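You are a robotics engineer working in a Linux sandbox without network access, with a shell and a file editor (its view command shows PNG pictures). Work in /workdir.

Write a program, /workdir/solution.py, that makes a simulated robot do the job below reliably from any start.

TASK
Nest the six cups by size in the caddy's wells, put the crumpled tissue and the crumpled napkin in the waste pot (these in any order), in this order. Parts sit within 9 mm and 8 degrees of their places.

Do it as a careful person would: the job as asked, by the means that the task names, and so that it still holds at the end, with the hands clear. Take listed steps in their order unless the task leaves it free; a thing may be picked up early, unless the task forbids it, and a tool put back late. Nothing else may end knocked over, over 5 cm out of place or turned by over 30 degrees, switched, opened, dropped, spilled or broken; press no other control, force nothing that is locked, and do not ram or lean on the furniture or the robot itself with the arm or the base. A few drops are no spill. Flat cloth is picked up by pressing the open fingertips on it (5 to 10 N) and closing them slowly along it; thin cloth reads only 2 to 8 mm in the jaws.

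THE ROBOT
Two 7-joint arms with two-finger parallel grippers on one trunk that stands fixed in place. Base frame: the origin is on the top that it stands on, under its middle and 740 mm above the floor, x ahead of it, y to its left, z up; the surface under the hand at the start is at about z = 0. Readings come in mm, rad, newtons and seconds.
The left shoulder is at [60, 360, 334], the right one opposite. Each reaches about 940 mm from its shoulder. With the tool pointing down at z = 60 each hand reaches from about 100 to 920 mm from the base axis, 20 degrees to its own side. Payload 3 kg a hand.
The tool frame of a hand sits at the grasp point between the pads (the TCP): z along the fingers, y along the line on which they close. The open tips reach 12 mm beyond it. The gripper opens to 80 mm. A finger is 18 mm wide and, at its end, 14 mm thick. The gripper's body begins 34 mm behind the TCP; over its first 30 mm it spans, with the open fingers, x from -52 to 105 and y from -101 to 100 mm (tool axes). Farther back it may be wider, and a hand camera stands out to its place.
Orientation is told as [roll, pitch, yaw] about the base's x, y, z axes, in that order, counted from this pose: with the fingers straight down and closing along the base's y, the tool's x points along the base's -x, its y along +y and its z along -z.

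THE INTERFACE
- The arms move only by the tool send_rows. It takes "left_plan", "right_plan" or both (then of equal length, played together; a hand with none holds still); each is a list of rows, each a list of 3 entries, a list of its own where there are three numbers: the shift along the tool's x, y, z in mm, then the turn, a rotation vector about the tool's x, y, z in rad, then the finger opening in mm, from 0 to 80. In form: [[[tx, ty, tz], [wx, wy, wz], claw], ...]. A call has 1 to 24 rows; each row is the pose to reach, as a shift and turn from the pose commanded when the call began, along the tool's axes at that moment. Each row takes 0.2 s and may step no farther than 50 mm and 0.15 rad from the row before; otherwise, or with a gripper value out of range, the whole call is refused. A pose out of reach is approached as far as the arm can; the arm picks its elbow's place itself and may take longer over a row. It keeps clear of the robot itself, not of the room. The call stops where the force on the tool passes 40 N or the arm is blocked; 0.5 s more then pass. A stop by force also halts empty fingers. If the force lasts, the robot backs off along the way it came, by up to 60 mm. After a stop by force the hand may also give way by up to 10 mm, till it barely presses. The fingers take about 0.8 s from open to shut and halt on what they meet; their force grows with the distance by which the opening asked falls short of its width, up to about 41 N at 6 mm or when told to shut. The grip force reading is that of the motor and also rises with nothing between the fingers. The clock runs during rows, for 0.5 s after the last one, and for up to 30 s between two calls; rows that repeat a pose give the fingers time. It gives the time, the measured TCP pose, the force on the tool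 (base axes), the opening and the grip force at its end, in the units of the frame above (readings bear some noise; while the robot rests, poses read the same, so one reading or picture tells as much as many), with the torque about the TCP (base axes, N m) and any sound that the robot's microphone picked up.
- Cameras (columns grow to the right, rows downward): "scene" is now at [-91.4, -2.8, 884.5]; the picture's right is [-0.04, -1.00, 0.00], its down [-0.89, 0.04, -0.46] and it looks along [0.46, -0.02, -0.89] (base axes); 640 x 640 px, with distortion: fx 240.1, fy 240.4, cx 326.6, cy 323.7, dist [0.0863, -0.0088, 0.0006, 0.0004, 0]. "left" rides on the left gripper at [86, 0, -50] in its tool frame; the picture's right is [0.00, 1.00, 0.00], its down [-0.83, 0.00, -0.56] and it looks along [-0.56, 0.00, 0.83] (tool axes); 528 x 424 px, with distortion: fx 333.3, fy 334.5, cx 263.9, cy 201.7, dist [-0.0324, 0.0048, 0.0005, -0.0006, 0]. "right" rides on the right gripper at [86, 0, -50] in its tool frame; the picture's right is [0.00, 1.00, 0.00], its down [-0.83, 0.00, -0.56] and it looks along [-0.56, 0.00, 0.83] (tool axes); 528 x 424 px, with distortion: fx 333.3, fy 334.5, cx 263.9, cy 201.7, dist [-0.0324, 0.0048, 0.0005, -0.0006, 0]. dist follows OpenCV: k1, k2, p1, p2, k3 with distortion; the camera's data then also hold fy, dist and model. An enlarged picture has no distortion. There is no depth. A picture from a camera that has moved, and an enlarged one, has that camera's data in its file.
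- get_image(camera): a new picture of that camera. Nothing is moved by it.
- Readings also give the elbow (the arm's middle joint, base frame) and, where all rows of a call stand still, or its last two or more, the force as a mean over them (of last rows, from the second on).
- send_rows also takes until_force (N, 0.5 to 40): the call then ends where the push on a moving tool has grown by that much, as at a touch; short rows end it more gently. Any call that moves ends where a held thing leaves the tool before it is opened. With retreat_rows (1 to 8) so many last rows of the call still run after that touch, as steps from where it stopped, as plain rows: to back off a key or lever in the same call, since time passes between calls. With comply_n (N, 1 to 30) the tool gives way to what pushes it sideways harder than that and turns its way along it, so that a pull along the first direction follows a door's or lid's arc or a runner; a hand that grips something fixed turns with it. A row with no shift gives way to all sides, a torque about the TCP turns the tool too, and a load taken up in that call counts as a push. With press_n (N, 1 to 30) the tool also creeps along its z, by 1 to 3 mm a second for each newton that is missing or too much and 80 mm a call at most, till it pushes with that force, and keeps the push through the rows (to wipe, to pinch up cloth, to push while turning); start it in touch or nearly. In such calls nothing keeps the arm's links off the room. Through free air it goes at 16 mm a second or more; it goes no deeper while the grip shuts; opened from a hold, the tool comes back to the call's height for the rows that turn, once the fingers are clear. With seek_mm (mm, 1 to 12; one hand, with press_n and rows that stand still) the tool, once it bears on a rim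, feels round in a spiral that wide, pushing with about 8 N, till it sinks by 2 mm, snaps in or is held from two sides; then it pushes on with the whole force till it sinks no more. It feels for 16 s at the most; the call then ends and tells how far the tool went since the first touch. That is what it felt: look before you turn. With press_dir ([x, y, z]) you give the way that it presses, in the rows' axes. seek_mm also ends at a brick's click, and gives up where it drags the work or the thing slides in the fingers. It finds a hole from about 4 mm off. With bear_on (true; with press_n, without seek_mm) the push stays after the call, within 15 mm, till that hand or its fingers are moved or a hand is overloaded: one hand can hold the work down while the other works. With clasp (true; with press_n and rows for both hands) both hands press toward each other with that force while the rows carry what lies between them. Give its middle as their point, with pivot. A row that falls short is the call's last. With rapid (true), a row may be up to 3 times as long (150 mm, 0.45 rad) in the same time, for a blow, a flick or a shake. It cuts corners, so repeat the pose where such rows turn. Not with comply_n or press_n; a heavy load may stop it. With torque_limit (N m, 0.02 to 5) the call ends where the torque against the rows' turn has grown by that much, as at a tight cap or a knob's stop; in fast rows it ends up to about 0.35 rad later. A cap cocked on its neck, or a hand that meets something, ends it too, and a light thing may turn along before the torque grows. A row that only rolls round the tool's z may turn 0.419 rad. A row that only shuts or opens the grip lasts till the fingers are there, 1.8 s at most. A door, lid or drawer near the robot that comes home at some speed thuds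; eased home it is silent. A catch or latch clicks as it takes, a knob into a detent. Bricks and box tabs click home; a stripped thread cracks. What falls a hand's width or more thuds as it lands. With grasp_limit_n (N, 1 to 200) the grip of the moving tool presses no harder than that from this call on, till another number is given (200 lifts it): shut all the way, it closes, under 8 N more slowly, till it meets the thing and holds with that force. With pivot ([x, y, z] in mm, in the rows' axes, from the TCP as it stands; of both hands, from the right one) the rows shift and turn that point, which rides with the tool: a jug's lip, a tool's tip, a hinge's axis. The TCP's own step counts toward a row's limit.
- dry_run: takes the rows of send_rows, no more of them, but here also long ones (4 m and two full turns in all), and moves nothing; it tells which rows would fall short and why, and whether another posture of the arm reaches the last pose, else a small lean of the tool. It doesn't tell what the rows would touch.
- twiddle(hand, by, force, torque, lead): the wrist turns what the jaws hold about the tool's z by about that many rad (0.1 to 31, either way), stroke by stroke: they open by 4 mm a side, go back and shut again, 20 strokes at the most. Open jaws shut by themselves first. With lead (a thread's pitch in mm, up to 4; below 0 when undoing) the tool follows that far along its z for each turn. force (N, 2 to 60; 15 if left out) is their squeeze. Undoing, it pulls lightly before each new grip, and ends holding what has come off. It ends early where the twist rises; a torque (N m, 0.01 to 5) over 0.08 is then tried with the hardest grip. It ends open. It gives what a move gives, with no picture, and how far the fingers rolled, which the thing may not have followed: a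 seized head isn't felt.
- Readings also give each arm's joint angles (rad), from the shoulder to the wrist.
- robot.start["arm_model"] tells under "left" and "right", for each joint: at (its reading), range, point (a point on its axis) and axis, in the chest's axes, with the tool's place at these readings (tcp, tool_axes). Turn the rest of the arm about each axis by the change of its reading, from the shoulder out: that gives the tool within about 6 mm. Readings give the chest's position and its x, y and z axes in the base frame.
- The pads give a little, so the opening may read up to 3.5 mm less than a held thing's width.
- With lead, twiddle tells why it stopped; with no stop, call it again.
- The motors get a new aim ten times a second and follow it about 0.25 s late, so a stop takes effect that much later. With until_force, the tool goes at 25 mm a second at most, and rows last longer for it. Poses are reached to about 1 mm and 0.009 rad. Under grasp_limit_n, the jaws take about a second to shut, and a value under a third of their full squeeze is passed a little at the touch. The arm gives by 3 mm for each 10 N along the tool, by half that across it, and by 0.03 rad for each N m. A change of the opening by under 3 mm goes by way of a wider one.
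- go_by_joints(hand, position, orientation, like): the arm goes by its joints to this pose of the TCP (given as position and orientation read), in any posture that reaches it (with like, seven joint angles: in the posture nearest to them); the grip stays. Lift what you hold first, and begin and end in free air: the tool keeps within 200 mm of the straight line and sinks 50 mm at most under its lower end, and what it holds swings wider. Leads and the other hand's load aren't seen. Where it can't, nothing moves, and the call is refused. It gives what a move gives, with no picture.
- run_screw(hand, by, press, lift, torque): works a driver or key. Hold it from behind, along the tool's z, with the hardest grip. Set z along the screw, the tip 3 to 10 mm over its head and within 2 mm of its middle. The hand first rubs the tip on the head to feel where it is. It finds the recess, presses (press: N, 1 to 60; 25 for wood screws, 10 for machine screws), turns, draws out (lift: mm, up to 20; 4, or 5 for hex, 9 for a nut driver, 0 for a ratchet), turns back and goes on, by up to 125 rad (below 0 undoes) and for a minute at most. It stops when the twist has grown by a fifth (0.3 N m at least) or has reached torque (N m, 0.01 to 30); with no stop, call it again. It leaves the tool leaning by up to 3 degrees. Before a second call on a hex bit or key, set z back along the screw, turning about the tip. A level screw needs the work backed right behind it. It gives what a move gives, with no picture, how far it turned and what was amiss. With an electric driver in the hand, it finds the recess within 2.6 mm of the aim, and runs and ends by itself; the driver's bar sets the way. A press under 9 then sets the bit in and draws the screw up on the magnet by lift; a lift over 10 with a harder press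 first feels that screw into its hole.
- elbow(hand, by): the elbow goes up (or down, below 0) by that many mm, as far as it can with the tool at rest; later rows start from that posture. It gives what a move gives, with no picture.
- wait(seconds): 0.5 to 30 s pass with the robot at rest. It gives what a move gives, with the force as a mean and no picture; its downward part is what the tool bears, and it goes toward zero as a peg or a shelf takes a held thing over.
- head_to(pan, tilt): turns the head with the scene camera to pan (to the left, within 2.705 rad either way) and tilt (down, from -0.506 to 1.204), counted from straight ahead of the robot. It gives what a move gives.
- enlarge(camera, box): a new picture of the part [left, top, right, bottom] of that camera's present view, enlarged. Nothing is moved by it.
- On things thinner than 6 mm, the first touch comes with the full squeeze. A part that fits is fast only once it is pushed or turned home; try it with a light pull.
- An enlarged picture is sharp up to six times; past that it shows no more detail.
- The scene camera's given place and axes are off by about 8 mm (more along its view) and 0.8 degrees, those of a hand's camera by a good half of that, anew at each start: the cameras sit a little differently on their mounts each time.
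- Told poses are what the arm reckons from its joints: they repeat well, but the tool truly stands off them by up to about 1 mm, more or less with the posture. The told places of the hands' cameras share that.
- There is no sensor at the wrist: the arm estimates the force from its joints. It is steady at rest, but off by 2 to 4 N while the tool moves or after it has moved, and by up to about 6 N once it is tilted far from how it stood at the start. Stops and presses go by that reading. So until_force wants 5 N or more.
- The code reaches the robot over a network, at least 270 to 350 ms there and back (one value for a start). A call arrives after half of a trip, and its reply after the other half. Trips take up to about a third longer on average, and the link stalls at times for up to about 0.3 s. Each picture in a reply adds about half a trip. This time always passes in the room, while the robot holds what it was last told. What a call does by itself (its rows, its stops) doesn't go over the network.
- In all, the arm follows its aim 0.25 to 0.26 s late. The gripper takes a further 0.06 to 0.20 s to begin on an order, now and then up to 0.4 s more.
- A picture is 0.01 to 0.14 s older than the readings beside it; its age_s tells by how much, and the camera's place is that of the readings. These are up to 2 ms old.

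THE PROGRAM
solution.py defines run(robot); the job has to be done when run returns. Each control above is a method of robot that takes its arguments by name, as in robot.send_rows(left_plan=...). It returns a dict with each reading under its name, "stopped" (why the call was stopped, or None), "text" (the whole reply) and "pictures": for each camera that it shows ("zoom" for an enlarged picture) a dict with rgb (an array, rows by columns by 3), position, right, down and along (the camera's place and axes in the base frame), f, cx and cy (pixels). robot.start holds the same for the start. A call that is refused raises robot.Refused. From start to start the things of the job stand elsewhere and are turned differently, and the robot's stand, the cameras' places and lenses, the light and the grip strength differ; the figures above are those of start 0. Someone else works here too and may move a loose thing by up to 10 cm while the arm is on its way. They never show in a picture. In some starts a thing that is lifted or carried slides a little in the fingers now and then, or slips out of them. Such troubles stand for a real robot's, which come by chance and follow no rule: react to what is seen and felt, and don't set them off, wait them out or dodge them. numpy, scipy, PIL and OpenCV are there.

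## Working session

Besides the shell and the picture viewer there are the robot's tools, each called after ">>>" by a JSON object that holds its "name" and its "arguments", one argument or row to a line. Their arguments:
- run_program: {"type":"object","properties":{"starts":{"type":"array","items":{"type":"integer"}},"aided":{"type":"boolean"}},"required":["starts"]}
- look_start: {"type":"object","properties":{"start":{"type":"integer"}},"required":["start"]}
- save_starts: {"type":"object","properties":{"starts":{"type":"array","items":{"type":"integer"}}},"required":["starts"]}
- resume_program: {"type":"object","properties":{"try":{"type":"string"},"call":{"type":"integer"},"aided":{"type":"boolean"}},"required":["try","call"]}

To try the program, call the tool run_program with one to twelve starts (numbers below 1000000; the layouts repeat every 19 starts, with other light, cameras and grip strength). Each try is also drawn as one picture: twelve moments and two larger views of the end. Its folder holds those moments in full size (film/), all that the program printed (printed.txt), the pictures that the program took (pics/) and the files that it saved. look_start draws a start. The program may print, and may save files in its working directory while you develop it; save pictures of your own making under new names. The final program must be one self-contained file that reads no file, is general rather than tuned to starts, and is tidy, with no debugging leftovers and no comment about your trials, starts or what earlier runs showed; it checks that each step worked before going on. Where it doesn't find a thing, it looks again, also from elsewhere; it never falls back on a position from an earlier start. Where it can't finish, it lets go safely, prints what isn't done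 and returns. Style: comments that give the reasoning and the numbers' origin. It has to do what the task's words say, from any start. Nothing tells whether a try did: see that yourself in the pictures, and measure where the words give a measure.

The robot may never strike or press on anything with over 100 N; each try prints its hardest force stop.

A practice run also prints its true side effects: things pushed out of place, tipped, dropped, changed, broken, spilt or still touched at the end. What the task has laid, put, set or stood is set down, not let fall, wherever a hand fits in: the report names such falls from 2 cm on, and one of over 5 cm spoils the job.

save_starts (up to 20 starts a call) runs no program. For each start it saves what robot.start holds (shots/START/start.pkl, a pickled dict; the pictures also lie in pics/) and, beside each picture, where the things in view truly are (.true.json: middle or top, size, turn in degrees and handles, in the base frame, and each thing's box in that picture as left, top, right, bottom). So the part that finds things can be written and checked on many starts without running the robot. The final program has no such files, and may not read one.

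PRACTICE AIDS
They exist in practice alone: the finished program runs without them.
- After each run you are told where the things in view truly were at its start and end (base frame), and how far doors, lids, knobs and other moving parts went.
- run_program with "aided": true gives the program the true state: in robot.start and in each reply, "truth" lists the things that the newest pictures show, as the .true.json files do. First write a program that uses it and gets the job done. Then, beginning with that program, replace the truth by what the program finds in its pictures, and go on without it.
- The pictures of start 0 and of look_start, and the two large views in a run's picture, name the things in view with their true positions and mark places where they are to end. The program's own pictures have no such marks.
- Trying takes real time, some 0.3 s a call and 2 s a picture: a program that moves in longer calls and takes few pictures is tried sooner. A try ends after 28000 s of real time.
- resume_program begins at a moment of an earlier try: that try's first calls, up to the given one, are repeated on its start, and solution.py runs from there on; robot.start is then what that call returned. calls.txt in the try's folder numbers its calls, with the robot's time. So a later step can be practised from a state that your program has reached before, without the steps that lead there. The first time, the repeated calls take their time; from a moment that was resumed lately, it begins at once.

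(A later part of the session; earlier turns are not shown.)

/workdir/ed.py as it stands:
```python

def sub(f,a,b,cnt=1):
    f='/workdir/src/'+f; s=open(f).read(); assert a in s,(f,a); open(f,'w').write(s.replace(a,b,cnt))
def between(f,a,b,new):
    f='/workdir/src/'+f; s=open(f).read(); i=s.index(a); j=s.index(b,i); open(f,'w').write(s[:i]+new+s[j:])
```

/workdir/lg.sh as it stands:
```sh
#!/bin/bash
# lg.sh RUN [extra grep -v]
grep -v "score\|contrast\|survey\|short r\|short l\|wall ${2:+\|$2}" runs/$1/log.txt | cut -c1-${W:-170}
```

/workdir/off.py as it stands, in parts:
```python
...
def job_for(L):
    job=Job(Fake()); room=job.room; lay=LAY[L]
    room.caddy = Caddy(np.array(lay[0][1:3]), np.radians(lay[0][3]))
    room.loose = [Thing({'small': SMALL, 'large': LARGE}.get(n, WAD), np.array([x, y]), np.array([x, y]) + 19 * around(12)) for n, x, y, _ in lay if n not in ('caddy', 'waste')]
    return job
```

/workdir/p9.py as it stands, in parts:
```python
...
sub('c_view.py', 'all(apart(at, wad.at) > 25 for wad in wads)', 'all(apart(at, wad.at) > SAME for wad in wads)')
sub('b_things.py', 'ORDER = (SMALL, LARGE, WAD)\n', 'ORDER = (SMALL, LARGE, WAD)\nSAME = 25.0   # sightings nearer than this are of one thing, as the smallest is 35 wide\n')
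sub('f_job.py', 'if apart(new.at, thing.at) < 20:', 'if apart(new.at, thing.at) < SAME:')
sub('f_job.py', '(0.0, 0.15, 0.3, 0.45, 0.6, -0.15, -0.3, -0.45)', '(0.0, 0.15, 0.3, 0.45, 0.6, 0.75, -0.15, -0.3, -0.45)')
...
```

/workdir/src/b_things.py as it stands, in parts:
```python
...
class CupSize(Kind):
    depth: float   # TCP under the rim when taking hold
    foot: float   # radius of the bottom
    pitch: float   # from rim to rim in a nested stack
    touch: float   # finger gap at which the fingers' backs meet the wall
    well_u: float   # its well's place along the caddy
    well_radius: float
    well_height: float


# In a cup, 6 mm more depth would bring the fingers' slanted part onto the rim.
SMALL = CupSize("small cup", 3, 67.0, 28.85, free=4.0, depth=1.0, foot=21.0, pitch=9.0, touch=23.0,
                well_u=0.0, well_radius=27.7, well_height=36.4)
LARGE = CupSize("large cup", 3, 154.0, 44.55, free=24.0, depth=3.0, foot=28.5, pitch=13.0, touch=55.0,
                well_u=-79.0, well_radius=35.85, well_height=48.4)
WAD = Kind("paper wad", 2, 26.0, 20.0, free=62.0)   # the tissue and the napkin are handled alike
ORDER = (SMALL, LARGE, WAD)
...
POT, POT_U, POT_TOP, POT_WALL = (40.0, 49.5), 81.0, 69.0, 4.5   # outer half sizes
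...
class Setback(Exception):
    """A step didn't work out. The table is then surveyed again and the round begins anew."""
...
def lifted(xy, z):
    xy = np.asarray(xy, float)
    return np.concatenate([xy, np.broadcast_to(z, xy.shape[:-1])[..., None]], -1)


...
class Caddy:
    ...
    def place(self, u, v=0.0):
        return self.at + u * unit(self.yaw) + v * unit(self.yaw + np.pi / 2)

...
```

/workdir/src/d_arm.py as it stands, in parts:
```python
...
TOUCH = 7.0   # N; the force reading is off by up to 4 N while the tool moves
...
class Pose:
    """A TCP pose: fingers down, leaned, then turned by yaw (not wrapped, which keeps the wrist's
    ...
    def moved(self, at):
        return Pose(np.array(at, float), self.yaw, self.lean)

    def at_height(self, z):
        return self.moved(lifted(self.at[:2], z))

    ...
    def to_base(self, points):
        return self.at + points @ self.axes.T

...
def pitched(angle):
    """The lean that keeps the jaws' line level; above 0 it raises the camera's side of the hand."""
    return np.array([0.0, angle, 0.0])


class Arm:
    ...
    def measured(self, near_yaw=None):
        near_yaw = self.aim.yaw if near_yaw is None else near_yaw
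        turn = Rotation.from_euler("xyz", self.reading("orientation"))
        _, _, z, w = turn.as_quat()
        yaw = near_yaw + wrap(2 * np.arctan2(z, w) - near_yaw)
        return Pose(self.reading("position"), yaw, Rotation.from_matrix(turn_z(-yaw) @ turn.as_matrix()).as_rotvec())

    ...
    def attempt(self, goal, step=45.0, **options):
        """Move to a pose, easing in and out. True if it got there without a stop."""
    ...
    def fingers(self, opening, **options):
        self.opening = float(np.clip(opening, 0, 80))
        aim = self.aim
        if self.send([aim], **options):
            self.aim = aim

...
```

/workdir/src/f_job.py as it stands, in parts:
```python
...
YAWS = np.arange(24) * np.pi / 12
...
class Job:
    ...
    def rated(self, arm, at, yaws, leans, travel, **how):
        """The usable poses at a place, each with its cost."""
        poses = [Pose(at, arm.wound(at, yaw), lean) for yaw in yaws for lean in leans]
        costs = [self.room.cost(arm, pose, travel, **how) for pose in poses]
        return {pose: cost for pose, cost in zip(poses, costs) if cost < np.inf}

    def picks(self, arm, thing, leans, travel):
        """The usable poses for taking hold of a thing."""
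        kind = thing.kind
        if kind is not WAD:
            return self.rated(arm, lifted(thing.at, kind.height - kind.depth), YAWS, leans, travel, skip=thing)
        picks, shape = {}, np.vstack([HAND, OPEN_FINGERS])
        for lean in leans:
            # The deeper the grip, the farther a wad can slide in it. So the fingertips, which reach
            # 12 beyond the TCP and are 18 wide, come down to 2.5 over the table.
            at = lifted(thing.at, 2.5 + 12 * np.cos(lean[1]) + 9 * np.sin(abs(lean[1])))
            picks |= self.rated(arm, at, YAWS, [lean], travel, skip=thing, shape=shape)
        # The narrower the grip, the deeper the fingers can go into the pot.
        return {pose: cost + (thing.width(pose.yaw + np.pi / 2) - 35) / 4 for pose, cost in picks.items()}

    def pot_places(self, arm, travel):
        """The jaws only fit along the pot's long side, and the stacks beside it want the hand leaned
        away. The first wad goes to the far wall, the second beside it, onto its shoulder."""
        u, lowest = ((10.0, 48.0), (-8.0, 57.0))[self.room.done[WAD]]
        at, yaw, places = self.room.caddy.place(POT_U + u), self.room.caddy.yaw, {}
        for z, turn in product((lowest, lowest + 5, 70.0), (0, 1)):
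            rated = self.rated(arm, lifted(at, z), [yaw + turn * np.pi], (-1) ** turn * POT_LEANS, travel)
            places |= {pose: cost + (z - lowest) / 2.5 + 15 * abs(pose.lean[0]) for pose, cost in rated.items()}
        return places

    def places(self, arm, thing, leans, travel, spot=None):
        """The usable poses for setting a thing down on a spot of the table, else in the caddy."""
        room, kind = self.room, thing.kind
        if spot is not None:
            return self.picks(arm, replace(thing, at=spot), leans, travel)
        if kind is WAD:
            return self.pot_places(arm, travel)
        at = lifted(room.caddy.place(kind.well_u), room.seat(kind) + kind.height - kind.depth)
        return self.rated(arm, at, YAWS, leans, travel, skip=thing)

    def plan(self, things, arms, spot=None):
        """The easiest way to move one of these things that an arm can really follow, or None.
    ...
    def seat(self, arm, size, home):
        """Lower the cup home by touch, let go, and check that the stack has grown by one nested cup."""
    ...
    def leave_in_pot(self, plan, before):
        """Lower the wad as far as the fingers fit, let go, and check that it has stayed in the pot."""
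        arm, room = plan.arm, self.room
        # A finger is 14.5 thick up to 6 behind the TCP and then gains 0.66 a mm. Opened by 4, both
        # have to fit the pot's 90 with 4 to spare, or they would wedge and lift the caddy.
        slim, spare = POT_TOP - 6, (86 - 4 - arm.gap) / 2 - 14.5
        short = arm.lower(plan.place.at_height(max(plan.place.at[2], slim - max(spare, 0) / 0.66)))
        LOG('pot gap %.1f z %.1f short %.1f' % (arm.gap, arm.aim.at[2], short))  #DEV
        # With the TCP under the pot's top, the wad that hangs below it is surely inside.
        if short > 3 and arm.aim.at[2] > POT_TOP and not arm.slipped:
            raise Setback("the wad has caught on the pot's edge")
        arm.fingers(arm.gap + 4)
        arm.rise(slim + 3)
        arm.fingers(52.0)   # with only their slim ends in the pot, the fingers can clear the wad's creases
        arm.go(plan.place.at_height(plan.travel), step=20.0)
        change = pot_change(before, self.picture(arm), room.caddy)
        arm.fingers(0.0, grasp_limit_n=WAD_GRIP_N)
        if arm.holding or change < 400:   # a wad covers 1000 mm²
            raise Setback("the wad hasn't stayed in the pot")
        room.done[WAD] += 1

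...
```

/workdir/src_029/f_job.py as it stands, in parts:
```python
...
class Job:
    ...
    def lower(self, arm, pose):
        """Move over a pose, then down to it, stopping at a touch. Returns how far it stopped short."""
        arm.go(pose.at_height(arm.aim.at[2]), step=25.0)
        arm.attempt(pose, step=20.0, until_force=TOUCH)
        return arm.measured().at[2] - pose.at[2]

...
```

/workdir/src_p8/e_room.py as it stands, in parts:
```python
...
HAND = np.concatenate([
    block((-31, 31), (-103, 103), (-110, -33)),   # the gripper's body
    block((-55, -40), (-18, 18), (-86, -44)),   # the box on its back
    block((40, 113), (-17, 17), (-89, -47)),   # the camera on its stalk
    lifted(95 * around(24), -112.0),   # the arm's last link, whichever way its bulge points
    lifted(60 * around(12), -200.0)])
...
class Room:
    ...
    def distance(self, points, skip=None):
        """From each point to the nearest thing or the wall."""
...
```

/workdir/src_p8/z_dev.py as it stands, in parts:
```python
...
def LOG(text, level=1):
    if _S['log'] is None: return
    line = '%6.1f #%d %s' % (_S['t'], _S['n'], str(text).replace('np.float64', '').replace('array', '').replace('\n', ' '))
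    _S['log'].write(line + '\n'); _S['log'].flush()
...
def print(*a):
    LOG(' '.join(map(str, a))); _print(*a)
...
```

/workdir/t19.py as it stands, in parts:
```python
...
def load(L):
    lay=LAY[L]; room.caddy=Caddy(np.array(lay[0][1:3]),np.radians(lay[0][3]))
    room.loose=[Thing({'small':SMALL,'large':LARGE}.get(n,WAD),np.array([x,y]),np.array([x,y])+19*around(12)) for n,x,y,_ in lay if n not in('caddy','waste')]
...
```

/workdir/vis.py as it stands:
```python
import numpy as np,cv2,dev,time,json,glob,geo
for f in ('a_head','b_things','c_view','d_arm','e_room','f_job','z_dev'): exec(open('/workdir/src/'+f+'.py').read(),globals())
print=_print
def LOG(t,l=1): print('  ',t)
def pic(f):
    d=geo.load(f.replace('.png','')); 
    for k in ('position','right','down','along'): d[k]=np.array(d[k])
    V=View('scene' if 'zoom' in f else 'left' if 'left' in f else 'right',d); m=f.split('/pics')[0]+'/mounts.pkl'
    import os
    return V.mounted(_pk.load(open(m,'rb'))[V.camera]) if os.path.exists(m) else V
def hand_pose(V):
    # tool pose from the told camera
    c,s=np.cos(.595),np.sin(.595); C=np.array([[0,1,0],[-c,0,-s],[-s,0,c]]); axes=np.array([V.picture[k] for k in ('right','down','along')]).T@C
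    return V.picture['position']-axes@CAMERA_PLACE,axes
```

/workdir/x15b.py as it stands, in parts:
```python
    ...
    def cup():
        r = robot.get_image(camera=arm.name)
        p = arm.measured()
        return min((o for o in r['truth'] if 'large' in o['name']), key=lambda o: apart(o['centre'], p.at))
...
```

```bash
cd /workdir; rm -rf src_p9; cp -r src src_p9; python3 - <<'E'
from ed import *
sub('b_things.py','''    depth: float   # TCP under the rim when taking hold
''','''    depth: float   # TCP under the rim when taking hold with upright fingers
''')
sub('b_things.py','''    well_height: float


# In a cup, 6 mm more depth would bring the fingers' slanted part onto the rim.
''','''    well_height: float

    def grip_height(self, lean):
        """The TCP's height over the foot of a held cup. The fingers' slanted part would tilt the cup if it
        bore on the rim, so it is kept 3 above; it begins 6 behind the TCP, and its edge dips as the hand leans."""
        return self.height - np.clip(3 - 10 * abs(lean[1]), 0, self.depth)


''')
sub('f_job.py','''        """The usable poses for taking hold of a thing."""
        kind = thing.kind
        if kind is not WAD:
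            return self.rated(arm, lifted(thing.at, kind.height - kind.depth), YAWS, leans, travel, skip=thing)''','''        """The usable poses for taking hold of a thing. For a cup, one lean is given at a time."""
        kind = thing.kind
        if kind is not WAD:
            return self.rated(arm, lifted(thing.at, kind.grip_height(leans[0])), YAWS, leans, travel, skip=thing)''')
sub('f_job.py','room.seat(kind) + kind.height - kind.depth)','room.seat(kind) + kind.grip_height(leans[0]))')
E
python3 build.py; python3 lint.py; cat t35.py | head -30
```

```text
1524 lines
undefined set()
unused ['__getattr__']
attrs set()
longest 257
from off import *
import time
import vis; vis.LOG=lambda t,l=1: None
for L in range(19):
    job=job_for(L); room=job.room; job.first_miss=lambda plan: None; out=[]; t=time.time()
    for kind in ORDER:
        while room.done[kind]<kind.count:
            plan=job.plan(room.things(kind),job.arms)
            if plan is None:
                plan=job.make_way(room.things(kind))
                if plan is None: out.append('FAIL'); room.loose.remove(room.things(kind)[0]); room.done[kind]+=1; continue
                out.append('(way %s %.0f)'%(plan.thing.kind.name[0],plan.cost)); room.loose.remove(plan.thing); room.loose.append(replace(plan.thing,at=plan.spot,outline=plan.spot+19*around(12))); continue
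            out.append('%s%s%.0f'%(plan.arm.name[0].upper(),kind.name[0],plan.cost)); room.loose.remove(plan.thing); room.done[kind]+=1
    print(L,' '.join(out),'%.0fs'%(time.time()-t))
```

>>> {"name": "run_program", "arguments": {
  "starts": [414,433,452,415,416,434]
}}

```text
start 414: the program ran to its end; ended at 579 s after 295 calls; force stops 0; side effects: none; picture: runs/062_start414/film.png
truly, at the start (base frame, mm): cup caddy middle [201.0, 43.0, 35.0], turned 22.0 degrees; small used cup middle [189.0, -162.0, 34.0], turned -175.0 degrees; small used cup middle [531.0, 61.0, 34.0], turned 26.0 degrees; small used cup middle [425.0, -2.0, 34.0], turned -105.0 degrees; large used cup middle [292.0, 288.0, 78.0], turned -108.0 degrees; large used cup middle [511.0, 219.0, 78.0], turned -83.0 degrees; large used cup middle [465.0, -253.0, 78.0], turned 67.0 degrees; crumpled tissue middle [193.0, -263.0, 14.0], turned 140.0 degrees; waste pot top [276.0, 73.0, 14.0], turned 22.0 degrees; crumpled napkin middle [322.0, 447.0, 12.0], turned -49.0 degrees
truly, at the end (base frame, mm): cup caddy middle [201.0, 42.0, 35.0], turned 22.0 degrees; small used cup middle [200.0, 42.0, 69.0], turned 139.0 degrees; small used cup middle [200.0, 42.0, 59.0], turned 30.0 degrees; small used cup middle [200.0, 42.0, 48.0], turned -101.0 degrees; large used cup middle [128.0, 14.0, 117.0], turned -48.0 degrees; large used cup middle [128.0, 14.0, 105.0], turned -50.0 degrees; large used cup middle [128.0, 14.0, 92.0], turned 75.0 degrees; crumpled tissue middle [278.0, 74.0, 51.0], turned 117.0 degrees; waste pot top [277.0, 73.0, 14.0], turned 22.0 degrees; crumpled napkin middle [278.0, 73.0, 26.0], turned 165.0 degrees
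The job is done.

start 433: the program ran to its end; ended at 581 s after 303 calls; force stops 0; side effects: none; picture: runs/062_start433/film.png
truly, at the start (base frame, mm): cup caddy middle [201.0, 43.0, 35.0], turned 22.0 degrees; small used cup middle [190.0, -162.0, 34.0], turned -175.0 degrees; small used cup middle [531.0, 61.0, 34.0], turned 26.0 degrees; small used cup middle [425.0, -2.0, 34.0], turned -105.0 degrees; large used cup middle [292.0, 288.0, 78.0], turned -108.0 degrees; large used cup middle [511.0, 219.0, 78.0], turned -83.0 degrees; large used cup middle [465.0, -253.0, 78.0], turned 67.0 degrees; crumpled tissue middle [193.0, -263.0, 14.0], turned 140.0 degrees; waste pot top [276.0, 73.0, 14.0], turned 22.0 degrees; crumpled napkin middle [322.0, 447.0, 12.0], turned -49.0 degrees
truly, at the end (base frame, mm): cup caddy middle [201.0, 43.0, 35.0], turned 22.0 degrees; small used cup middle [201.0, 42.0, 71.0], turned 142.0 degrees; small used cup middle [201.0, 42.0, 59.0], turned 27.0 degrees; small used cup middle [201.0, 42.0, 48.0], turned -106.0 degrees; large used cup middle [128.0, 13.0, 121.0], turned -49.0 degrees; large used cup middle [128.0, 13.0, 108.0], turned -53.0 degrees; large used cup middle [128.0, 13.0, 92.0], turned 70.0 degrees; crumpled tissue middle [276.0, 75.0, 51.0], turned 118.0 degrees; waste pot top [276.0, 73.0, 14.0], turned 22.0 degrees; crumpled napkin middle [273.0, 73.0, 26.0], turned 175.0 degrees
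Setback: the large cup is no longer where it was.
The job is done.

start 452: the program ran to its end; ended at 562 s after 291 calls; force stops 0; side effects: none; picture: runs/062_start452/film.png
truly, at the start (base frame, mm): cup caddy middle [201.0, 43.0, 35.0], turned 22.0 degrees; small used cup middle [189.0, -162.0, 34.0], turned -175.0 degrees; small used cup middle [531.0, 61.0, 34.0], turned 26.0 degrees; small used cup middle [425.0, -2.0, 34.0], turned -105.0 degrees; large used cup middle [292.0, 288.0, 78.0], turned -108.0 degrees; large used cup middle [511.0, 219.0, 78.0], turned -83.0 degrees; large used cup middle [465.0, -253.0, 78.0], turned 67.0 degrees; crumpled tissue middle [193.0, -263.0, 14.0], turned 140.0 degrees; waste pot top [276.0, 73.0, 14.0], turned 22.0 degrees; crumpled napkin middle [322.0, 447.0, 12.0], turned -49.0 degrees
truly, at the end (base frame, mm): cup caddy middle [201.0, 42.0, 35.0], turned 22.0 degrees; small used cup middle [201.0, 42.0, 68.0], turned 145.0 degrees; small used cup middle [201.0, 42.0, 57.0], turned 21.0 degrees; small used cup middle [201.0, 42.0, 48.0], turned -105.0 degrees; large used cup middle [127.0, 13.0, 122.0], turned -47.0 degrees; large used cup middle [127.0, 13.0, 105.0], turned -52.0 degrees; large used cup middle [127.0, 13.0, 92.0], turned 62.0 degrees; crumpled tissue middle [287.0, 103.0, 31.0], turned 165.0 degrees; waste pot top [276.0, 73.0, 14.0], turned 22.0 degrees; crumpled napkin middle [276.0, 69.0, 26.0], turned 168.0 degrees
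The job is done.

start 415: the program ran to its end; ended at 628 s after 352 calls; force stops 0; side effects: none; picture: runs/062_start415/film.png
truly, at the start (base frame, mm): cup caddy middle [329.0, -171.0, 35.0], turned 27.0 degrees; small used cup middle [223.0, -368.0, 34.0], turned -145.0 degrees; small used cup middle [549.0, -47.0, 34.0], turned -104.0 degrees; small used cup middle [555.0, -155.0, 34.0], turned 136.0 degrees; large used cup middle [316.0, 115.0, 78.0], turned 143.0 degrees; large used cup middle [463.0, 85.0, 78.0], turned -92.0 degrees; large used cup middle [464.0, -359.0, 78.0], turned 18.0 degrees; crumpled tissue middle [342.0, -318.0, 14.0], turned 76.0 degrees; waste pot top [402.0, -135.0, 14.0], turned 27.0 degrees; crumpled napkin middle [278.0, 326.0, 12.0], turned 128.0 degrees
truly, at the end (base frame, mm): cup caddy middle [329.0, -171.0, 35.0], turned 27.0 degrees; small used cup middle [331.0, -171.0, 68.0], turned -147.0 degrees; small used cup middle [331.0, -171.0, 59.0], turned -147.0 degrees; small used cup middle [331.0, -171.0, 48.0], turned 135.0 degrees; large used cup middle [258.0, -206.0, 105.0], turned 143.0 degrees; large used cup middle [258.0, -206.0, 92.0], turned -91.0 degrees; large used cup middle [258.0, -206.0, 118.0], turned 18.0 degrees; crumpled tissue middle [380.0, -146.0, 30.0], turned 102.0 degrees; waste pot top [402.0, -135.0, 14.0], turned 27.0 degrees; crumpled napkin middle [410.0, -131.0, 26.0], turned 170.0 degrees
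Setback: the small cup is no longer where it was.
The job is done.

start 416: the program ran to its end; ended at 669 s after 350 calls; force stops 0; side effects: none; picture: runs/062_start416/film.png
truly, at the start (base frame, mm): cup caddy middle [250.0, -13.0, 35.0], turned -90.0 degrees; small used cup middle [264.0, -269.0, 34.0], turned -131.0 degrees; small used cup middle [389.0, 78.0, 34.0], turned 80.0 degrees; small used cup middle [426.0, -93.0, 34.0], turned -105.0 degrees; large used cup middle [143.0, 216.0, 78.0], turned -38.0 degrees; large used cup middle [280.0, 220.0, 78.0], turned -88.0 degrees; large used cup middle [390.0, -243.0, 78.0], turned 144.0 degrees; crumpled tissue middle [404.0, -361.0, 14.0], turned 156.0 degrees; waste pot top [250.0, -94.0, 14.0], turned -90.0 degrees; crumpled napkin middle [457.0, 344.0, 12.0], turned -39.0 degrees
truly, at the end (base frame, mm): cup caddy middle [250.0, -13.0, 35.0], turned -90.0 degrees; small used cup middle [252.0, -14.0, 68.0], turned -116.0 degrees; small used cup middle [252.0, -14.0, 59.0], turned 82.0 degrees; small used cup middle [252.0, -14.0, 48.0], turned -101.0 degrees; large used cup middle [250.0, 66.0, 123.0], turned -38.0 degrees; large used cup middle [250.0, 66.0, 106.0], turned -79.0 degrees; large used cup middle [250.0, 66.0, 92.0], turned 153.0 degrees; crumpled tissue middle [244.0, -71.0, 34.0], turned -88.0 degrees; waste pot top [250.0, -94.0, 14.0], turned -90.0 degrees; crumpled napkin middle [255.0, -98.0, 26.0], turned -141.0 degrees
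Setback: the small cup is no longer where it was.
The job is done.

start 434: the program ran to its end; ended at 658 s after 355 calls; force stops 0; side effects: none; picture: runs/062_start434/film.png
truly, at the start (base frame, mm): cup caddy middle [329.0, -171.0, 35.0], turned 27.0 degrees; small used cup middle [223.0, -368.0, 34.0], turned -145.0 degrees; small used cup middle [549.0, -47.0, 34.0], turned -104.0 degrees; small used cup middle [555.0, -155.0, 34.0], turned 136.0 degrees; large used cup middle [316.0, 115.0, 78.0], turned 143.0 degrees; large used cup middle [463.0, 85.0, 78.0], turned -92.0 degrees; large used cup middle [464.0, -359.0, 78.0], turned 18.0 degrees; crumpled tissue middle [342.0, -318.0, 14.0], turned 76.0 degrees; waste pot top [402.0, -135.0, 14.0], turned 27.0 degrees; crumpled napkin middle [278.0, 326.0, 12.0], turned 128.0 degrees
truly, at the end (base frame, mm): cup caddy middle [329.0, -171.0, 35.0], turned 27.0 degrees; small used cup middle [331.0, -171.0, 71.0], turned -145.0 degrees; small used cup middle [331.0, -171.0, 59.0], turned -103.0 degrees; small used cup middle [331.0, -171.0, 48.0], turned 137.0 degrees; large used cup middle [259.0, -206.0, 106.0], turned 143.0 degrees; large used cup middle [259.0, -206.0, 92.0], turned -93.0 degrees; large used cup middle [259.0, -206.0, 119.0], turned 17.0 degrees; crumpled tissue middle [384.0, -144.0, 30.0], turned 88.0 degrees; waste pot top [402.0, -135.0, 14.0], turned 27.0 degrees; crumpled napkin middle [415.0, -128.0, 26.0], turned 171.0 degrees
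Setback: the right arm stopped short (out of reach).
The job is done.
```

```bash
cd /workdir; for s in 414 433 452; do echo == $s; ./lg.sh 062_start$s | grep "large\|spread gap 5\|slid .* gap 5\|seated\|pressed" | grep -v "seen\|recount" | cut -c1-60 | sed 's/^ *[0-9.]* #[0-9]* //' | tail -19 | tr '\n' ';'; echo; done; grep -B12 -A6 "move setback" runs/062_start434/log.txt | cut -c1-220
```

```text
== 414
spread gap 53.4 bias -1.0;hold slid 1.0 gap 53.4;hold slid 0.5 gap 53.4;hold slid 1.5 gap 53.4;seated short 1.3 force [ 0.5 -0.2  2.9];plan left large cup at [511. 219.] cost 1.7 pick;spread gap 53.8 bias 0.0;hold slid -0.5 gap 53.8;hold slid -2.0 gap 53.8;hold slid -0.5 gap 53.8;seated short 5.3 force [ 0.7 -0.2  1.4];pressed z 178.1 to -1.6 force [-0.1 -2.5  4.4];plan right large cup at [292. 288.] cost 2.7 pic;spread gap 53.6 bias -4.0;hold slid 0.5 gap 53.6;hold slid -3.0 gap 53.8;hold slid 1.0 gap 53.8;seated short 6.2 force [ 0.2 -0.4  0.2];pressed z 191.2 to 0.9 force [0.7 1.  6.2];
== 433
plan right large cup at [ 451. -153.] cost 1.5 p;spread gap 53.8 bias -1.5;hold slid -0.5 gap 53.8;hold slid -2.5 gap 53.8;hold slid 1.0 gap 53.8;seated short 3.4 force [-1.4 -2.8  2. ];plan left large cup at [510. 219.] cost 1.7 pick;spread gap 54.2 bias 0.0;hold slid 0.5 gap 54.2;hold slid 0.5 gap 54.2;hold slid 1.5 gap 54.2;seated short 4.1 force [0.9 0.7 1.7];plan right large cup at [291. 288.] cost 2.7 pic;spread gap 54.2 bias -0.5;hold slid 0.5 gap 54.2;hold slid 3.5 gap 54.2;hold slid -2.5 gap 54.2;seated short 7.9 force [ 0.4 -0.8  1.5];pressed z 195.2 to 1.4 force [-0.6 -0.4  2.4];
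== 452
plan right large cup at [ 466. -252.] cost 1.5 p;spread gap 53.7 bias 0.0;hold slid -0.5 gap 53.8;hold slid -1.0 gap 53.9;hold slid -1.5 gap 53.9;seated short 1.3 force [-1.1  0.4  2.5];plan left large cup at [511. 219.] cost 1.6 pick;spread gap 53.8 bias 1.0;hold slid 0.0 gap 53.8;hold slid 2.0 gap 53.8;hold slid 1.0 gap 53.8;seated short 6.0 force [-1.1 -1.4  0.4];pressed z 178.4 to -1.3 force [ 0.4 -1.4  1.7];plan right large cup at [292. 288.] cost 2.7 pic;spread gap 53.9 bias 2.0;hold slid 0.0 gap 53.9;hold slid 6.0 gap 53.9;hold slid -3.0 gap 53.9;seated short 1.3 force [-1.5  0.6  3.5];
 208.7 #122 dry left of 11: left hand would fall short: row 6, 7, 8, 9 (row 6: the arm would meet the other arm; short by 115.0 mm and 0.314 rad; another posture of the arm reaches the last pose)
 208.7 #123 dry left of 11: left hand would fall short: row 6, 7, 8, 9 (row 6: the arm would meet the other arm; short by 128.0 mm and 0.122 rad; another posture of the arm reaches the last pose)
 208.7 #124 dry left of 11: left hand would fall short: row 6, 7, 8, 9 (row 6: the arm would meet the other arm; short by 139.0 mm and 0.838 rad; another posture of the arm reaches the last pose)
 208.7 #125 dry left of 11: left hand would fall short: row 6, 7, 8, 9, 10 (row 6: the arm would meet the other arm; short by 154.0 mm and 0.035 rad; another posture of the arm reaches the last pose)
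 208.7 #126 plan right small cup at [ 224. -367.] cost 8.7 pick yaw -0.26 lean 0.55 room 48 place yaw -0.26 lean [0.   0.55] z 67 room 48 refusals 0 spot [520. -80.]
 220.7 #128 ring again ((0.86), (27.6)) of 1.00
 220.7 #128 seen small cup [ 223.9 -367.6] err None
 225.3 #131 ring again ((0.43), (29.1)) of 0.44
 225.3 #131 seen small cup [ 222.7 -366.7] err None
 235.3 #134 spread gap 21.4 bias None
 237.0 #136 hold slid None gap 21.6
 239.5 #137 short right goal [ 223.4 -367.3  250. ] now [ 223.1 -366.6  203.5]: None
 239.5 #137 move setback: the right arm stopped short (out of reach)
 241.5 #139 plan right small cup at [ 223. -367.] cost 5.8 pick yaw -0.26 lean 0.55 room 153 place yaw -0.26 lean [0.   0.55] z 67 room 48 refusals 0 spot [520. -80.]
 251.4 #143 short right goal [520. -80.  66.] now [520.4 -79.8  68.7]: stopped in row 4 (right hand): the force on the tool changed by as much as was asked; the commanded pose now lies on the row's line, as far along as 
 253.1 #144 Setback: the right arm stopped short (out of reach).
 263.4 #149 caddy score scene 1.31
 271.4 #152 stack off [0.  0.9] rim over [12.4  3.4 -5.6]
 271.4 #152 recount small cup 2
```

View /workdir/runs/062_start414/film.png

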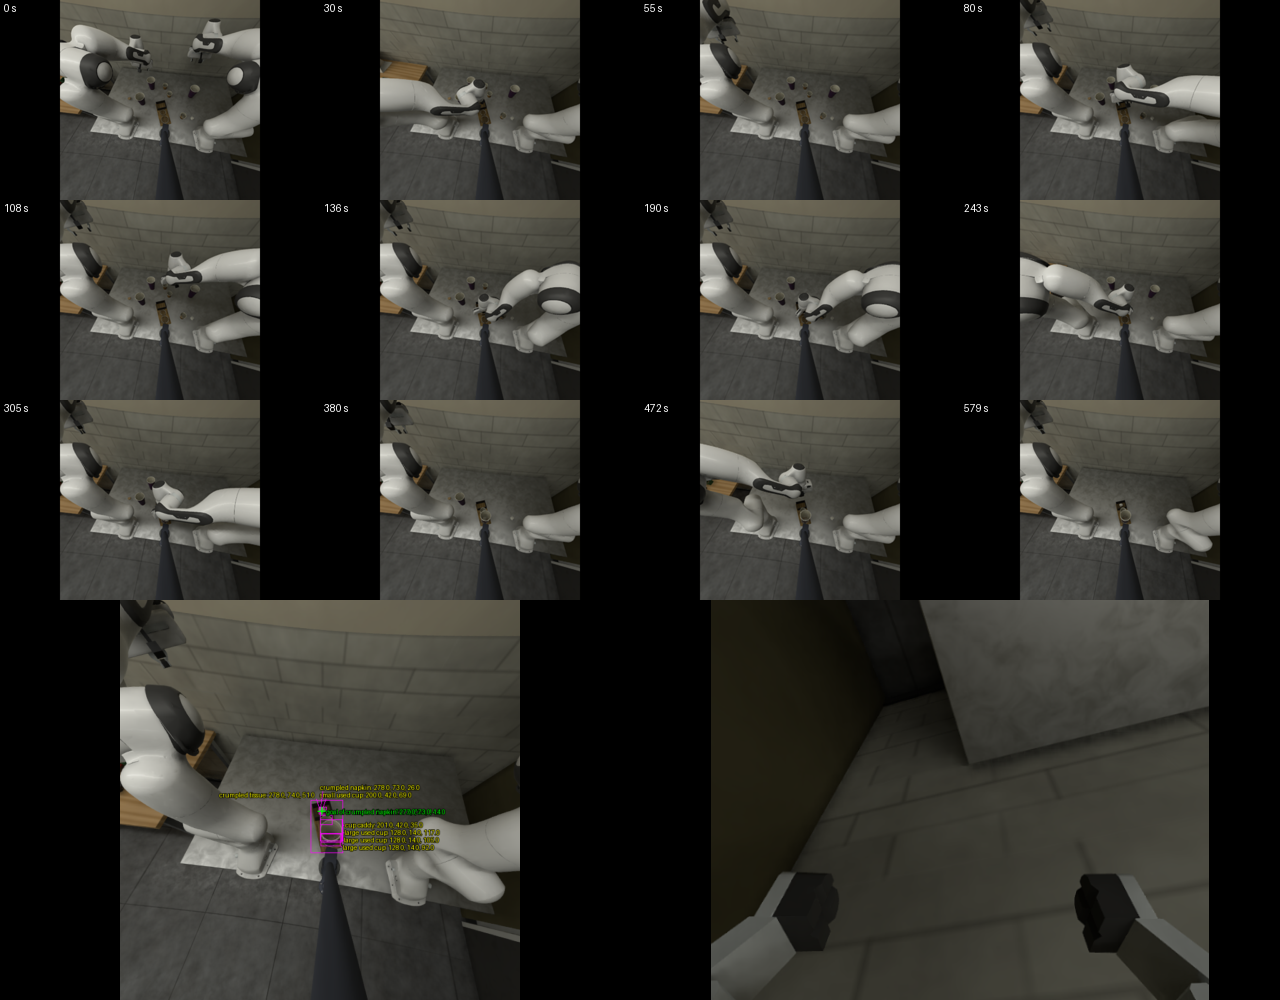

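```bash
cd /workdir; python3 - <<'E'
import json
d=json.load(open('shots/0/pics/000_scene.true.json'))
for t in d['things'][-4:]: print(t)
print([k for k in d])
E
ls runs/062_start414; cat t4[02].py | head -60
```

```text
{'name': 'large used cup', 'centre': [427.0, -258.0, 78.0], 'size': [93.0, 93.0, 155.0], 'yaw': -11.0, 'tilt': 0, 'foot_top_z': [0.0, 155.0], 'box': [377, 275, 406, 313]}
{'name': 'crumpled tissue', 'centre': [282.0, -323.0, 14.0], 'size': [41.0, 35.0, 27.0], 'yaw': 74.0, 'tilt': 0, 'foot_top_z': [0.0, 28.0], 'box': [402, 332, 413, 341]}
{'name': 'waste pot', 'top': [247.0, -61.0, 14.0], 'size': [70.0, 90.0], 'yaw': -105.0}
{'name': 'crumpled napkin', 'centre': [263.0, 416.0, 12.0], 'size': [39.0, 35.0, 24.0], 'yaw': -51.0, 'tilt': 0, 'foot_top_z': [0.0, 24.0], 'box': [211, 346, 222, 356]}
['time_s', 'things']
calls.txt
film
film.png
log.txt
mounts.pkl
pics
pics.pkl
printed.txt
solution.py
swing.npy
import numpy as np
L=[(129,92,-174,106,-175,119),(138,92,-168,105,-178,121),(153,92,-171,104,165,122),(-60,92,66,105,-43,119),(52,92,-161,107,69,121),(155,92,171,106,-63,119),(-102,92,-179,107,109,121),(143,92,-91,105,18,118),(-15,92,-6,109,-58,124),(91,92,-148,109,-122,125),(-26,92,118,105,-142,123),(143,92,-94,106,-33,122)]
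S=[(-115,48,147,60,56,69),(-116,48,145,59,54,69),(-111,48,153,59,43,69),(-102,48,31,60,139,69),(166,48,94,57,40,66),(-130,48,111,60,-11,70),(-98,48,136,57,-152,66),(-94,48,-148,57,-165,67),(-74,48,34,57,120,68),(79,48,151,57,-103,67)]
for name,D in (('L',L),('S',S)):
    d=np.array([(r[2]-r[0],r[3]-r[1]) for r in D]+[(r[4]-r[2],r[5]-r[3]) for r in D],float)
    c=[(round(np.corrcoef(np.cos(np.radians(d[:,0])*N),d[:,1])[0,1],2),N) for N in range(2,49)]
    print(name,sorted(c)[:3]); print(sorted((abs((a+9)%18-9),p) for a,p in d.astype(int).tolist()))
import re,glob,collections,numpy as np
D=collections.defaultdict(list)
for run in sorted(glob.glob('runs/0[234]*')):
    try: L=open(run+'/log.txt').read().splitlines()
    except: continue
    k=0; lean=None
    for l in L:
        m=re.search(r'plan (\w+) (\w+) cup at .* pick yaw (\S+) lean (\S+) .*place yaw (\S+)',l)
        if m: size,lean,yaws=m[2],round(float(m[4]),2)+0.0,(float(m[3]),float(m[5]))
        m=re.search(r'spread gap (\S+)',l)
        if m: k=0; gap=float(m[1])
        m=re.search(r'true: mid err \[(.*)\] tilt (\S+)',l)
        if m and lean is not None:
            e=np.array(m[1].split(),float); y=yaws[min(k,1)]; k+=1
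            D[size,lean].append((-(e[0]*np.cos(y)+e[1]*np.sin(y)),-(-e[0]*np.sin(y)+e[1]*np.cos(y)),float(m[2]),gap,run[5:8]))
for k in sorted(D):
    a=np.array([r[:4] for r in D[k]]); print(k,len(a),'cup ahead of tcp',a[:,0].mean().round(1),a[:,0].std().round(1),'side',a[:,1].mean().round(1),a[:,1].std().round(1),'tilt',np.percentile(a[:,2],[50,90,100]),sorted({r[4] for r in D[k]}))
```

```bash
cd /workdir; for s in 414 433 452 415 416 434; do echo == $s; grep "paper wad at\|pot gap\|wad gap" runs/062_start$s/log.txt | sed 's/^ *[0-9.]* //; s/cost [0-9.]* //; s/refusals.*//' | cut -c1-150; done
```

```text
== 414
#215 plan left paper wad at [322. 448.] pick yaw 0.79 lean 0.45 room 33 place yaw -2.76 lean [-0.  -0.1] z 48 room 10 
#218 plan left paper wad at [322. 448.] pick yaw -0.00 lean 0.45 room 33 place yaw -2.76 lean [-0.  -0.1] z 48 room 10 
#226 wad gap 34.4 alike 0.90 
#231 plan left paper wad at [324. 448.] pick yaw -2.76 lean -0.10 room 127 place yaw -2.76 lean [-0.  -0.1] z 48 room 10 
#237 pot gap 34.4 z 48.8 short -0.2
#251 plan right paper wad at [ 190. -264.] pick yaw 0.79 lean 0.60 room 22 place yaw 0.38 lean [0.  0.3] z 57 room 10 
#258 plan right paper wad at [ 190. -268.] pick yaw 0.79 lean 0.60 room 23 place yaw 0.38 lean [0.  0.3] z 57 room 10 
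#266 wad gap 38.7 alike 0.92 
#270 plan right paper wad at [ 188. -265.] pick yaw 0.38 lean 0.30 room 128 place yaw 0.38 lean [0.  0.3] z 57 room 10 
#276 pot gap 38.6 z 56.9 short -0.2
== 433
#225 plan left paper wad at [321. 446.] pick yaw 0.52 lean 0.45 room 33 place yaw -2.76 lean [-0.  -0.1] z 48 room 10 
#228 plan left paper wad at [321. 448.] pick yaw -0.00 lean 0.45 room 33 place yaw -2.76 lean [-0.  -0.1] z 48 room 10 
#236 wad gap 34.4 alike 0.93 
#241 plan left paper wad at [322. 448.] pick yaw -2.76 lean -0.10 room 127 place yaw -2.75 lean [-0.  -0.1] z 48 room 10 
#247 pot gap 34.4 z 48.9 short -0.1
#263 plan right paper wad at [ 190. -264.] pick yaw 0.79 lean 0.60 room 22 place yaw 0.38 lean [0.  0.3] z 57 room 10 
#266 plan right paper wad at [ 193. -265.] pick yaw 0.79 lean 0.60 room 23 place yaw 0.38 lean [0.  0.3] z 57 room 10 
#274 wad gap 38.7 alike 0.94 
#278 plan right paper wad at [ 192. -264.] pick yaw 0.38 lean 0.30 room 127 place yaw 0.37 lean [0.  0.3] z 57 room 10 
#284 pot gap 38.7 z 57.0 short -0.1
== 452
#213 plan left paper wad at [320. 446.] pick yaw 0.79 lean 0.45 room 33 place yaw -2.76 lean [-0.  -0.1] z 48 room 10 
#216 plan left paper wad at [322. 448.] pick yaw -0.00 lean 0.45 room 33 place yaw -2.76 lean [-0.  -0.1] z 48 room 10 
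#224 wad gap 34.3 alike 0.93 
#229 plan left paper wad at [322. 448.] pick yaw -2.76 lean -0.10 room 128 place yaw -2.76 lean [-0.  -0.1] z 48 room 10 
#235 pot gap 34.3 z 48.8 short -0.1
#249 plan right paper wad at [ 190. -264.] pick yaw 0.79 lean 0.60 room 22 place yaw 0.38 lean [0.  0.3] z 57 room 10 
#254 plan right paper wad at [ 192. -266.] pick yaw 0.79 lean 0.60 room 23 place yaw 0.38 lean [0.  0.3] z 57 room 10 
#262 wad gap 38.7 alike 0.94 
#266 plan right paper wad at [ 191. -263.] pick yaw 0.38 lean 0.30 room 127 place yaw 0.38 lean [0.  0.3] z 57 room 10 
#272 pot gap 38.7 z 57.1 short 0.3
== 415
#276 plan right paper wad at [274. 322.] pick yaw 0.00 lean 0.30 room 39 place yaw 0.48 lean [0.  0.2] z 53 room 12 
#280 plan right paper wad at [278. 324.] pick yaw -0.26 lean 0.30 room 39 place yaw 0.48 lean [0.  0.2] z 53 room 12 
#288 wad gap 35.2 alike 0.96 
#293 plan right paper wad at [279. 324.] pick yaw 0.48 lean 0.20 room 125 place yaw 0.46 lean [0.  0.2] z 53 room 12 
#299 pot gap 35.2 z 53.0 short 0.1
#310 plan right paper wad at [ 341. -319.] pick yaw -0.26 lean 0.45 room 20 place yaw 0.48 lean [0.  0.3] z 57 room 10 
#313 plan right paper wad at [ 342. -317.] pick yaw -0.26 lean 0.45 room 19 place yaw 0.48 lean [0.  0.3] z 57 room 10 
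#321 wad gap 39.4 alike 0.96 
#325 plan right paper wad at [ 343. -318.] pick yaw 0.48 lean 0.30 room 128 place yaw 0.46 lean [0.  0.3] z 57 room 10 
#331 pot gap 39.4 z 56.6 short -0.8
== 416
#275 plan left paper wad at [458. 346.] pick yaw -2.62 lean 0.00 room 48 place yaw -1.59 lean [0.  0.2] z 53 room 12 
#279 plan left paper wad at [458. 344.] pick yaw 0.00 lean 0.00 room 48 place yaw -1.59 lean [0.  0.2] z 53 room 12 
#287 wad gap 35.5 alike 0.96 
#291 plan left paper wad at [460. 346.] pick yaw -1.59 lean 0.20 room 125 place yaw -1.58 lean [0.  0.2] z 53 room 12 
#297 pot gap 35.4 z 53.1 short 0.2
#308 plan left paper wad at [ 402. -360.] pick yaw -3.67 lean 0.30 room 39 place yaw -1.59 lean [0.  0.3] z 57 room 10 
#312 plan left paper wad at [ 408. -364.] pick yaw -3.67 lean 0.30 room 39 place yaw -1.59 lean [0.  0.3] z 57 room 10 
#320 wad gap 33.5 alike 0.79 
#324 plan left paper wad at [ 406. -362.] pick yaw -1.59 lean 0.30 room 129 place yaw -1.57 lean [0.  0.3] z 57 room 10 
#330 pot gap 33.4 z 57.1 short 0.3
== 434
#279 plan right paper wad at [276. 324.] pick yaw 0.00 lean 0.30 room 39 place yaw 0.48 lean [0.  0.2] z 53 room 12 
#283 plan right paper wad at [278. 324.] pick yaw -0.26 lean 0.30 room 39 place yaw 0.48 lean [0.  0.2] z 53 room 12 
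#291 wad gap 35.5 alike 0.94 
#296 plan right paper wad at [274. 324.] pick yaw 0.48 lean 0.20 room 126 place yaw 0.47 lean [0.  0.2] z 53 room 12 
#302 pot gap 35.5 z 53.1 short 0.2
#313 plan right paper wad at [ 344. -319.] pick yaw -0.26 lean 0.45 room 21 place yaw 0.48 lean [0.  0.3] z 57 room 10 
#316 plan right paper wad at [ 342. -317.] pick yaw -0.26 lean 0.45 room 19 place yaw 0.48 lean [0.  0.3] z 57 room 10 
#324 wad gap 39.2 alike 0.97 
#328 plan right paper wad at [ 341. -317.] pick yaw 0.48 lean 0.30 room 128 place yaw 0.46 lean [0.  0.3] z 57 room 10 
#334 pot gap 39.2 z 56.8 short -0.4
```

```bash
cd /workdir; cat off.py | head -30; cat > t43.py <<'E'
from off import *
import vis; vis.LOG=lambda t,l=1: None
job=job_for(3); room=job.room; room.loose=[]; room.done[SMALL]=room.done[LARGE]=3
for turn in (0,1):
  for u in (15,10,-8,-13,-16):
    for z in (48,53,57,62):
        out=[]
        for pitch in (0,.1,.2,.3,.4,.5):
            p=Pose(lifted(room.caddy.place(POT_U+u),z),room.caddy.yaw+turn*np.pi,pitched(pitch*(-1)**turn))
            out.append('%4.0f'%room.distance(p.to_base(HAND)).min())
        print(turn,u,z,*out)
E
python3 t43.py
```

```text
from vis import *
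import pickle
exec(open('src/lay.py').read())
class Fake:
    start=pickle.load(open('shots/16/start.pkl','rb')); Refused=Exception
def job_for(L):
    job=Job(Fake()); room=job.room; lay=LAY[L]
    room.caddy = Caddy(np.array(lay[0][1:3]), np.radians(lay[0][3]))
    room.loose = [Thing({'small': SMALL, 'large': LARGE}.get(n, WAD), np.array([x, y]), np.array([x, y]) + 19 * around(12)) for n, x, y, _ in lay if n not in ('caddy', 'waste')]
    return job
0 15 48   -6    2    8    6    5    5
0 15 53   -1    6   13   10    9    8
0 15 57    3   10   17   14   12   11
0 15 62    8   15   22   19   17   15
0 10 48   -6    1    7    5    2    2
0 10 53   -1    6   12   10    7    5
0 10 57    3   10   16   14   11    8
0 10 62    8   15   20   18   16   13
0 -8 48   -7   -2    4    1   -3   -5
0 -8 53   -7   -2    4    6    2   -2
0 -8 57   -7   -2    4   10    6    2
0 -8 62   -7   -2    4   12   11    7
0 -13 48  -12   -7   -1    1   -3   -7
0 -13 53  -12   -7   -1    6    2   -2
0 -13 57  -12   -7   -1    7    6    2
0 -13 62  -12   -7   -1    7   11    7
0 -16 48  -15  -10   -4    1   -3   -7
0 -16 53  -15  -10   -4    4    2   -2
0 -16 57  -15  -10   -4    4    6    2
0 -16 62  -15  -10   -4    4   11    7
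1 15 48   11   10    8    6    5    5
1 15 53   11   15   13   10    9    8
1 15 57   11   16   17   14   12   11
1 15 62   12   18   22   19   17   15
1 10 48    6   10    8    5    2    2
1 10 53    6   10   12   10    7    5
1 10 57    6   12   16   14   11    8
1 10 62    8   15   20   18   16   13
1 -8 48   -9   -4    1    1   -3   -5
1 -8 53   -4    1    6    6    2   -2
1 -8 57    0    5   10   10    6    2
1 -8 62    5   10   14   15   11    7
1 -13 48   -9   -4   -0    1   -3   -7
1 -13 53   -4    1    5    6    2   -2
1 -13 57    0    4    9   10    6    2
1 -13 62    5    9   13   15   11    7
1 -16 48   -9   -4   -0    1   -3   -7
1 -16 53   -4   -0    5    6    2   -2
1 -16 57    0    4    8   10    6    2
1 -16 62    2    7   10   14   11    7
```

```bash
cd /workdir; python3 - <<'E'
from ed import *
sub('f_job.py','''        away. The first wad goes to the far wall, the second beside it, onto its shoulder."""
        u, lowest = ((10.0, 48.0), (-8.0, 57.0))[self.room.done[WAD]]''','''        away. The first wad goes to the far wall, the second as near to the other one as the hand gets."""
        u, lowest = ((15.0, 48.0), (-12.0, 57.0))[self.room.done[WAD]]''')
between('f_job.py','''        short = arm.lower(plan.place.at_height(max(plan.place.at[2], slim''','''        arm.fingers(arm.gap + 4)''','''        home = plan.place.at_height(max(plan.place.at[2], slim - max(spare, 0) / 0.66))
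        # The wad passes the pot's edge 5 nearer to the middle. With the TCP under that edge, it is surely inside.
        entry = home.at[:2] + (room.caddy.place(POT_U) - home.at[:2]) / 3
        short = arm.lower(home.moved(lifted(entry, max(home.at[2], slim))))
        if short > 3 and arm.aim.at[2] > POT_TOP and not arm.slipped:
            raise Setback("the wad has caught on the pot's edge")
        arm.attempt(home, step=20.0, until_force=TOUCH)
        LOG('pot gap %.1f z %.1f short %.1f off %s' % (arm.gap, arm.aim.at[2], short, (arm.measured().at - home.at).round(1)))  #DEV
''')
E
python3 build.py; python3 t35.py > t35_new.txt; cat t35_new.txt | cut -c1-120
```

```text
1527 lines
0 Rs0 Ls1 Ls3 Rl0 Ll1 Rl1 Lp9 Lp11 4s
1 Ls1 Ls2 Ls17 Rl0 Ll1 Ll2 Lp9 Rp11 4s
2 Ls1 Ls1 Ls17 Rl0 Ll0 Rl1 Lp7 Lp9 4s
3 Ls1 Ls1 Ls1 Rl0 Ll0 Rl4 Lp7 Rp14 4s
4 Rs1 Rs1 Ls2 Ll0 Rl1 Rl1 Lp11 Lp12 4s
5 Ls1 Ls1 Ls36 Ll0 Ll1 Rl1 Lp17 Lp24 4s
6 Rs0 Ls1 Ls1 Ll1 Ll1 Rl4 Rp7 Lp9 5s
7 Rs0 Rs1 Ls1 Rl0 Ll1 Rl11 Lp7 Lp8 4s
8 Ls1 Ls2 Ls3 Rl1 Ll2 Rl18 Lp7 Lp11 4s
9 Ls0 Ls1 Ls5 Rl0 Rl1 Ll1 Lp7 Lp9 5s
10 Rs1 Rs1 Ls2 Rl0 Ll1 Rl2 Rp6 Rp16 4s
11 Ls1 Ls3 Ls5 Rl0 Ll1 Rl2 Rp5 Lp8 4s
12 Ls1 Ls1 Ls19 Ll1 Rl2 Rl16 Lp6 Rp13 4s
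13 Rs1 Rs1 Ls1 Rl0 Rl2 Rl21 Lp7 Lp8 5s
14 Ls1 Ls1 Ls24 Ll1 Ll1 Rl2 Lp7 Rp10 5s
15 Rs1 Rs1 Ls2 Rl1 Ll2 Rl3 Lp8 Rp16 4s
16 Ls1 Ls1 Ls26 Ll1 Ll1 Rl3 Rp9 Rp10 4s
17 Ls0 Rs1 Ls7 Rl1 Rl1 Rl22 Lp7 Rp10 5s
18 Rs1 Rs1 Ls3 Rl0 Rl1 Rl1 Lp9 Lp10 5s
```

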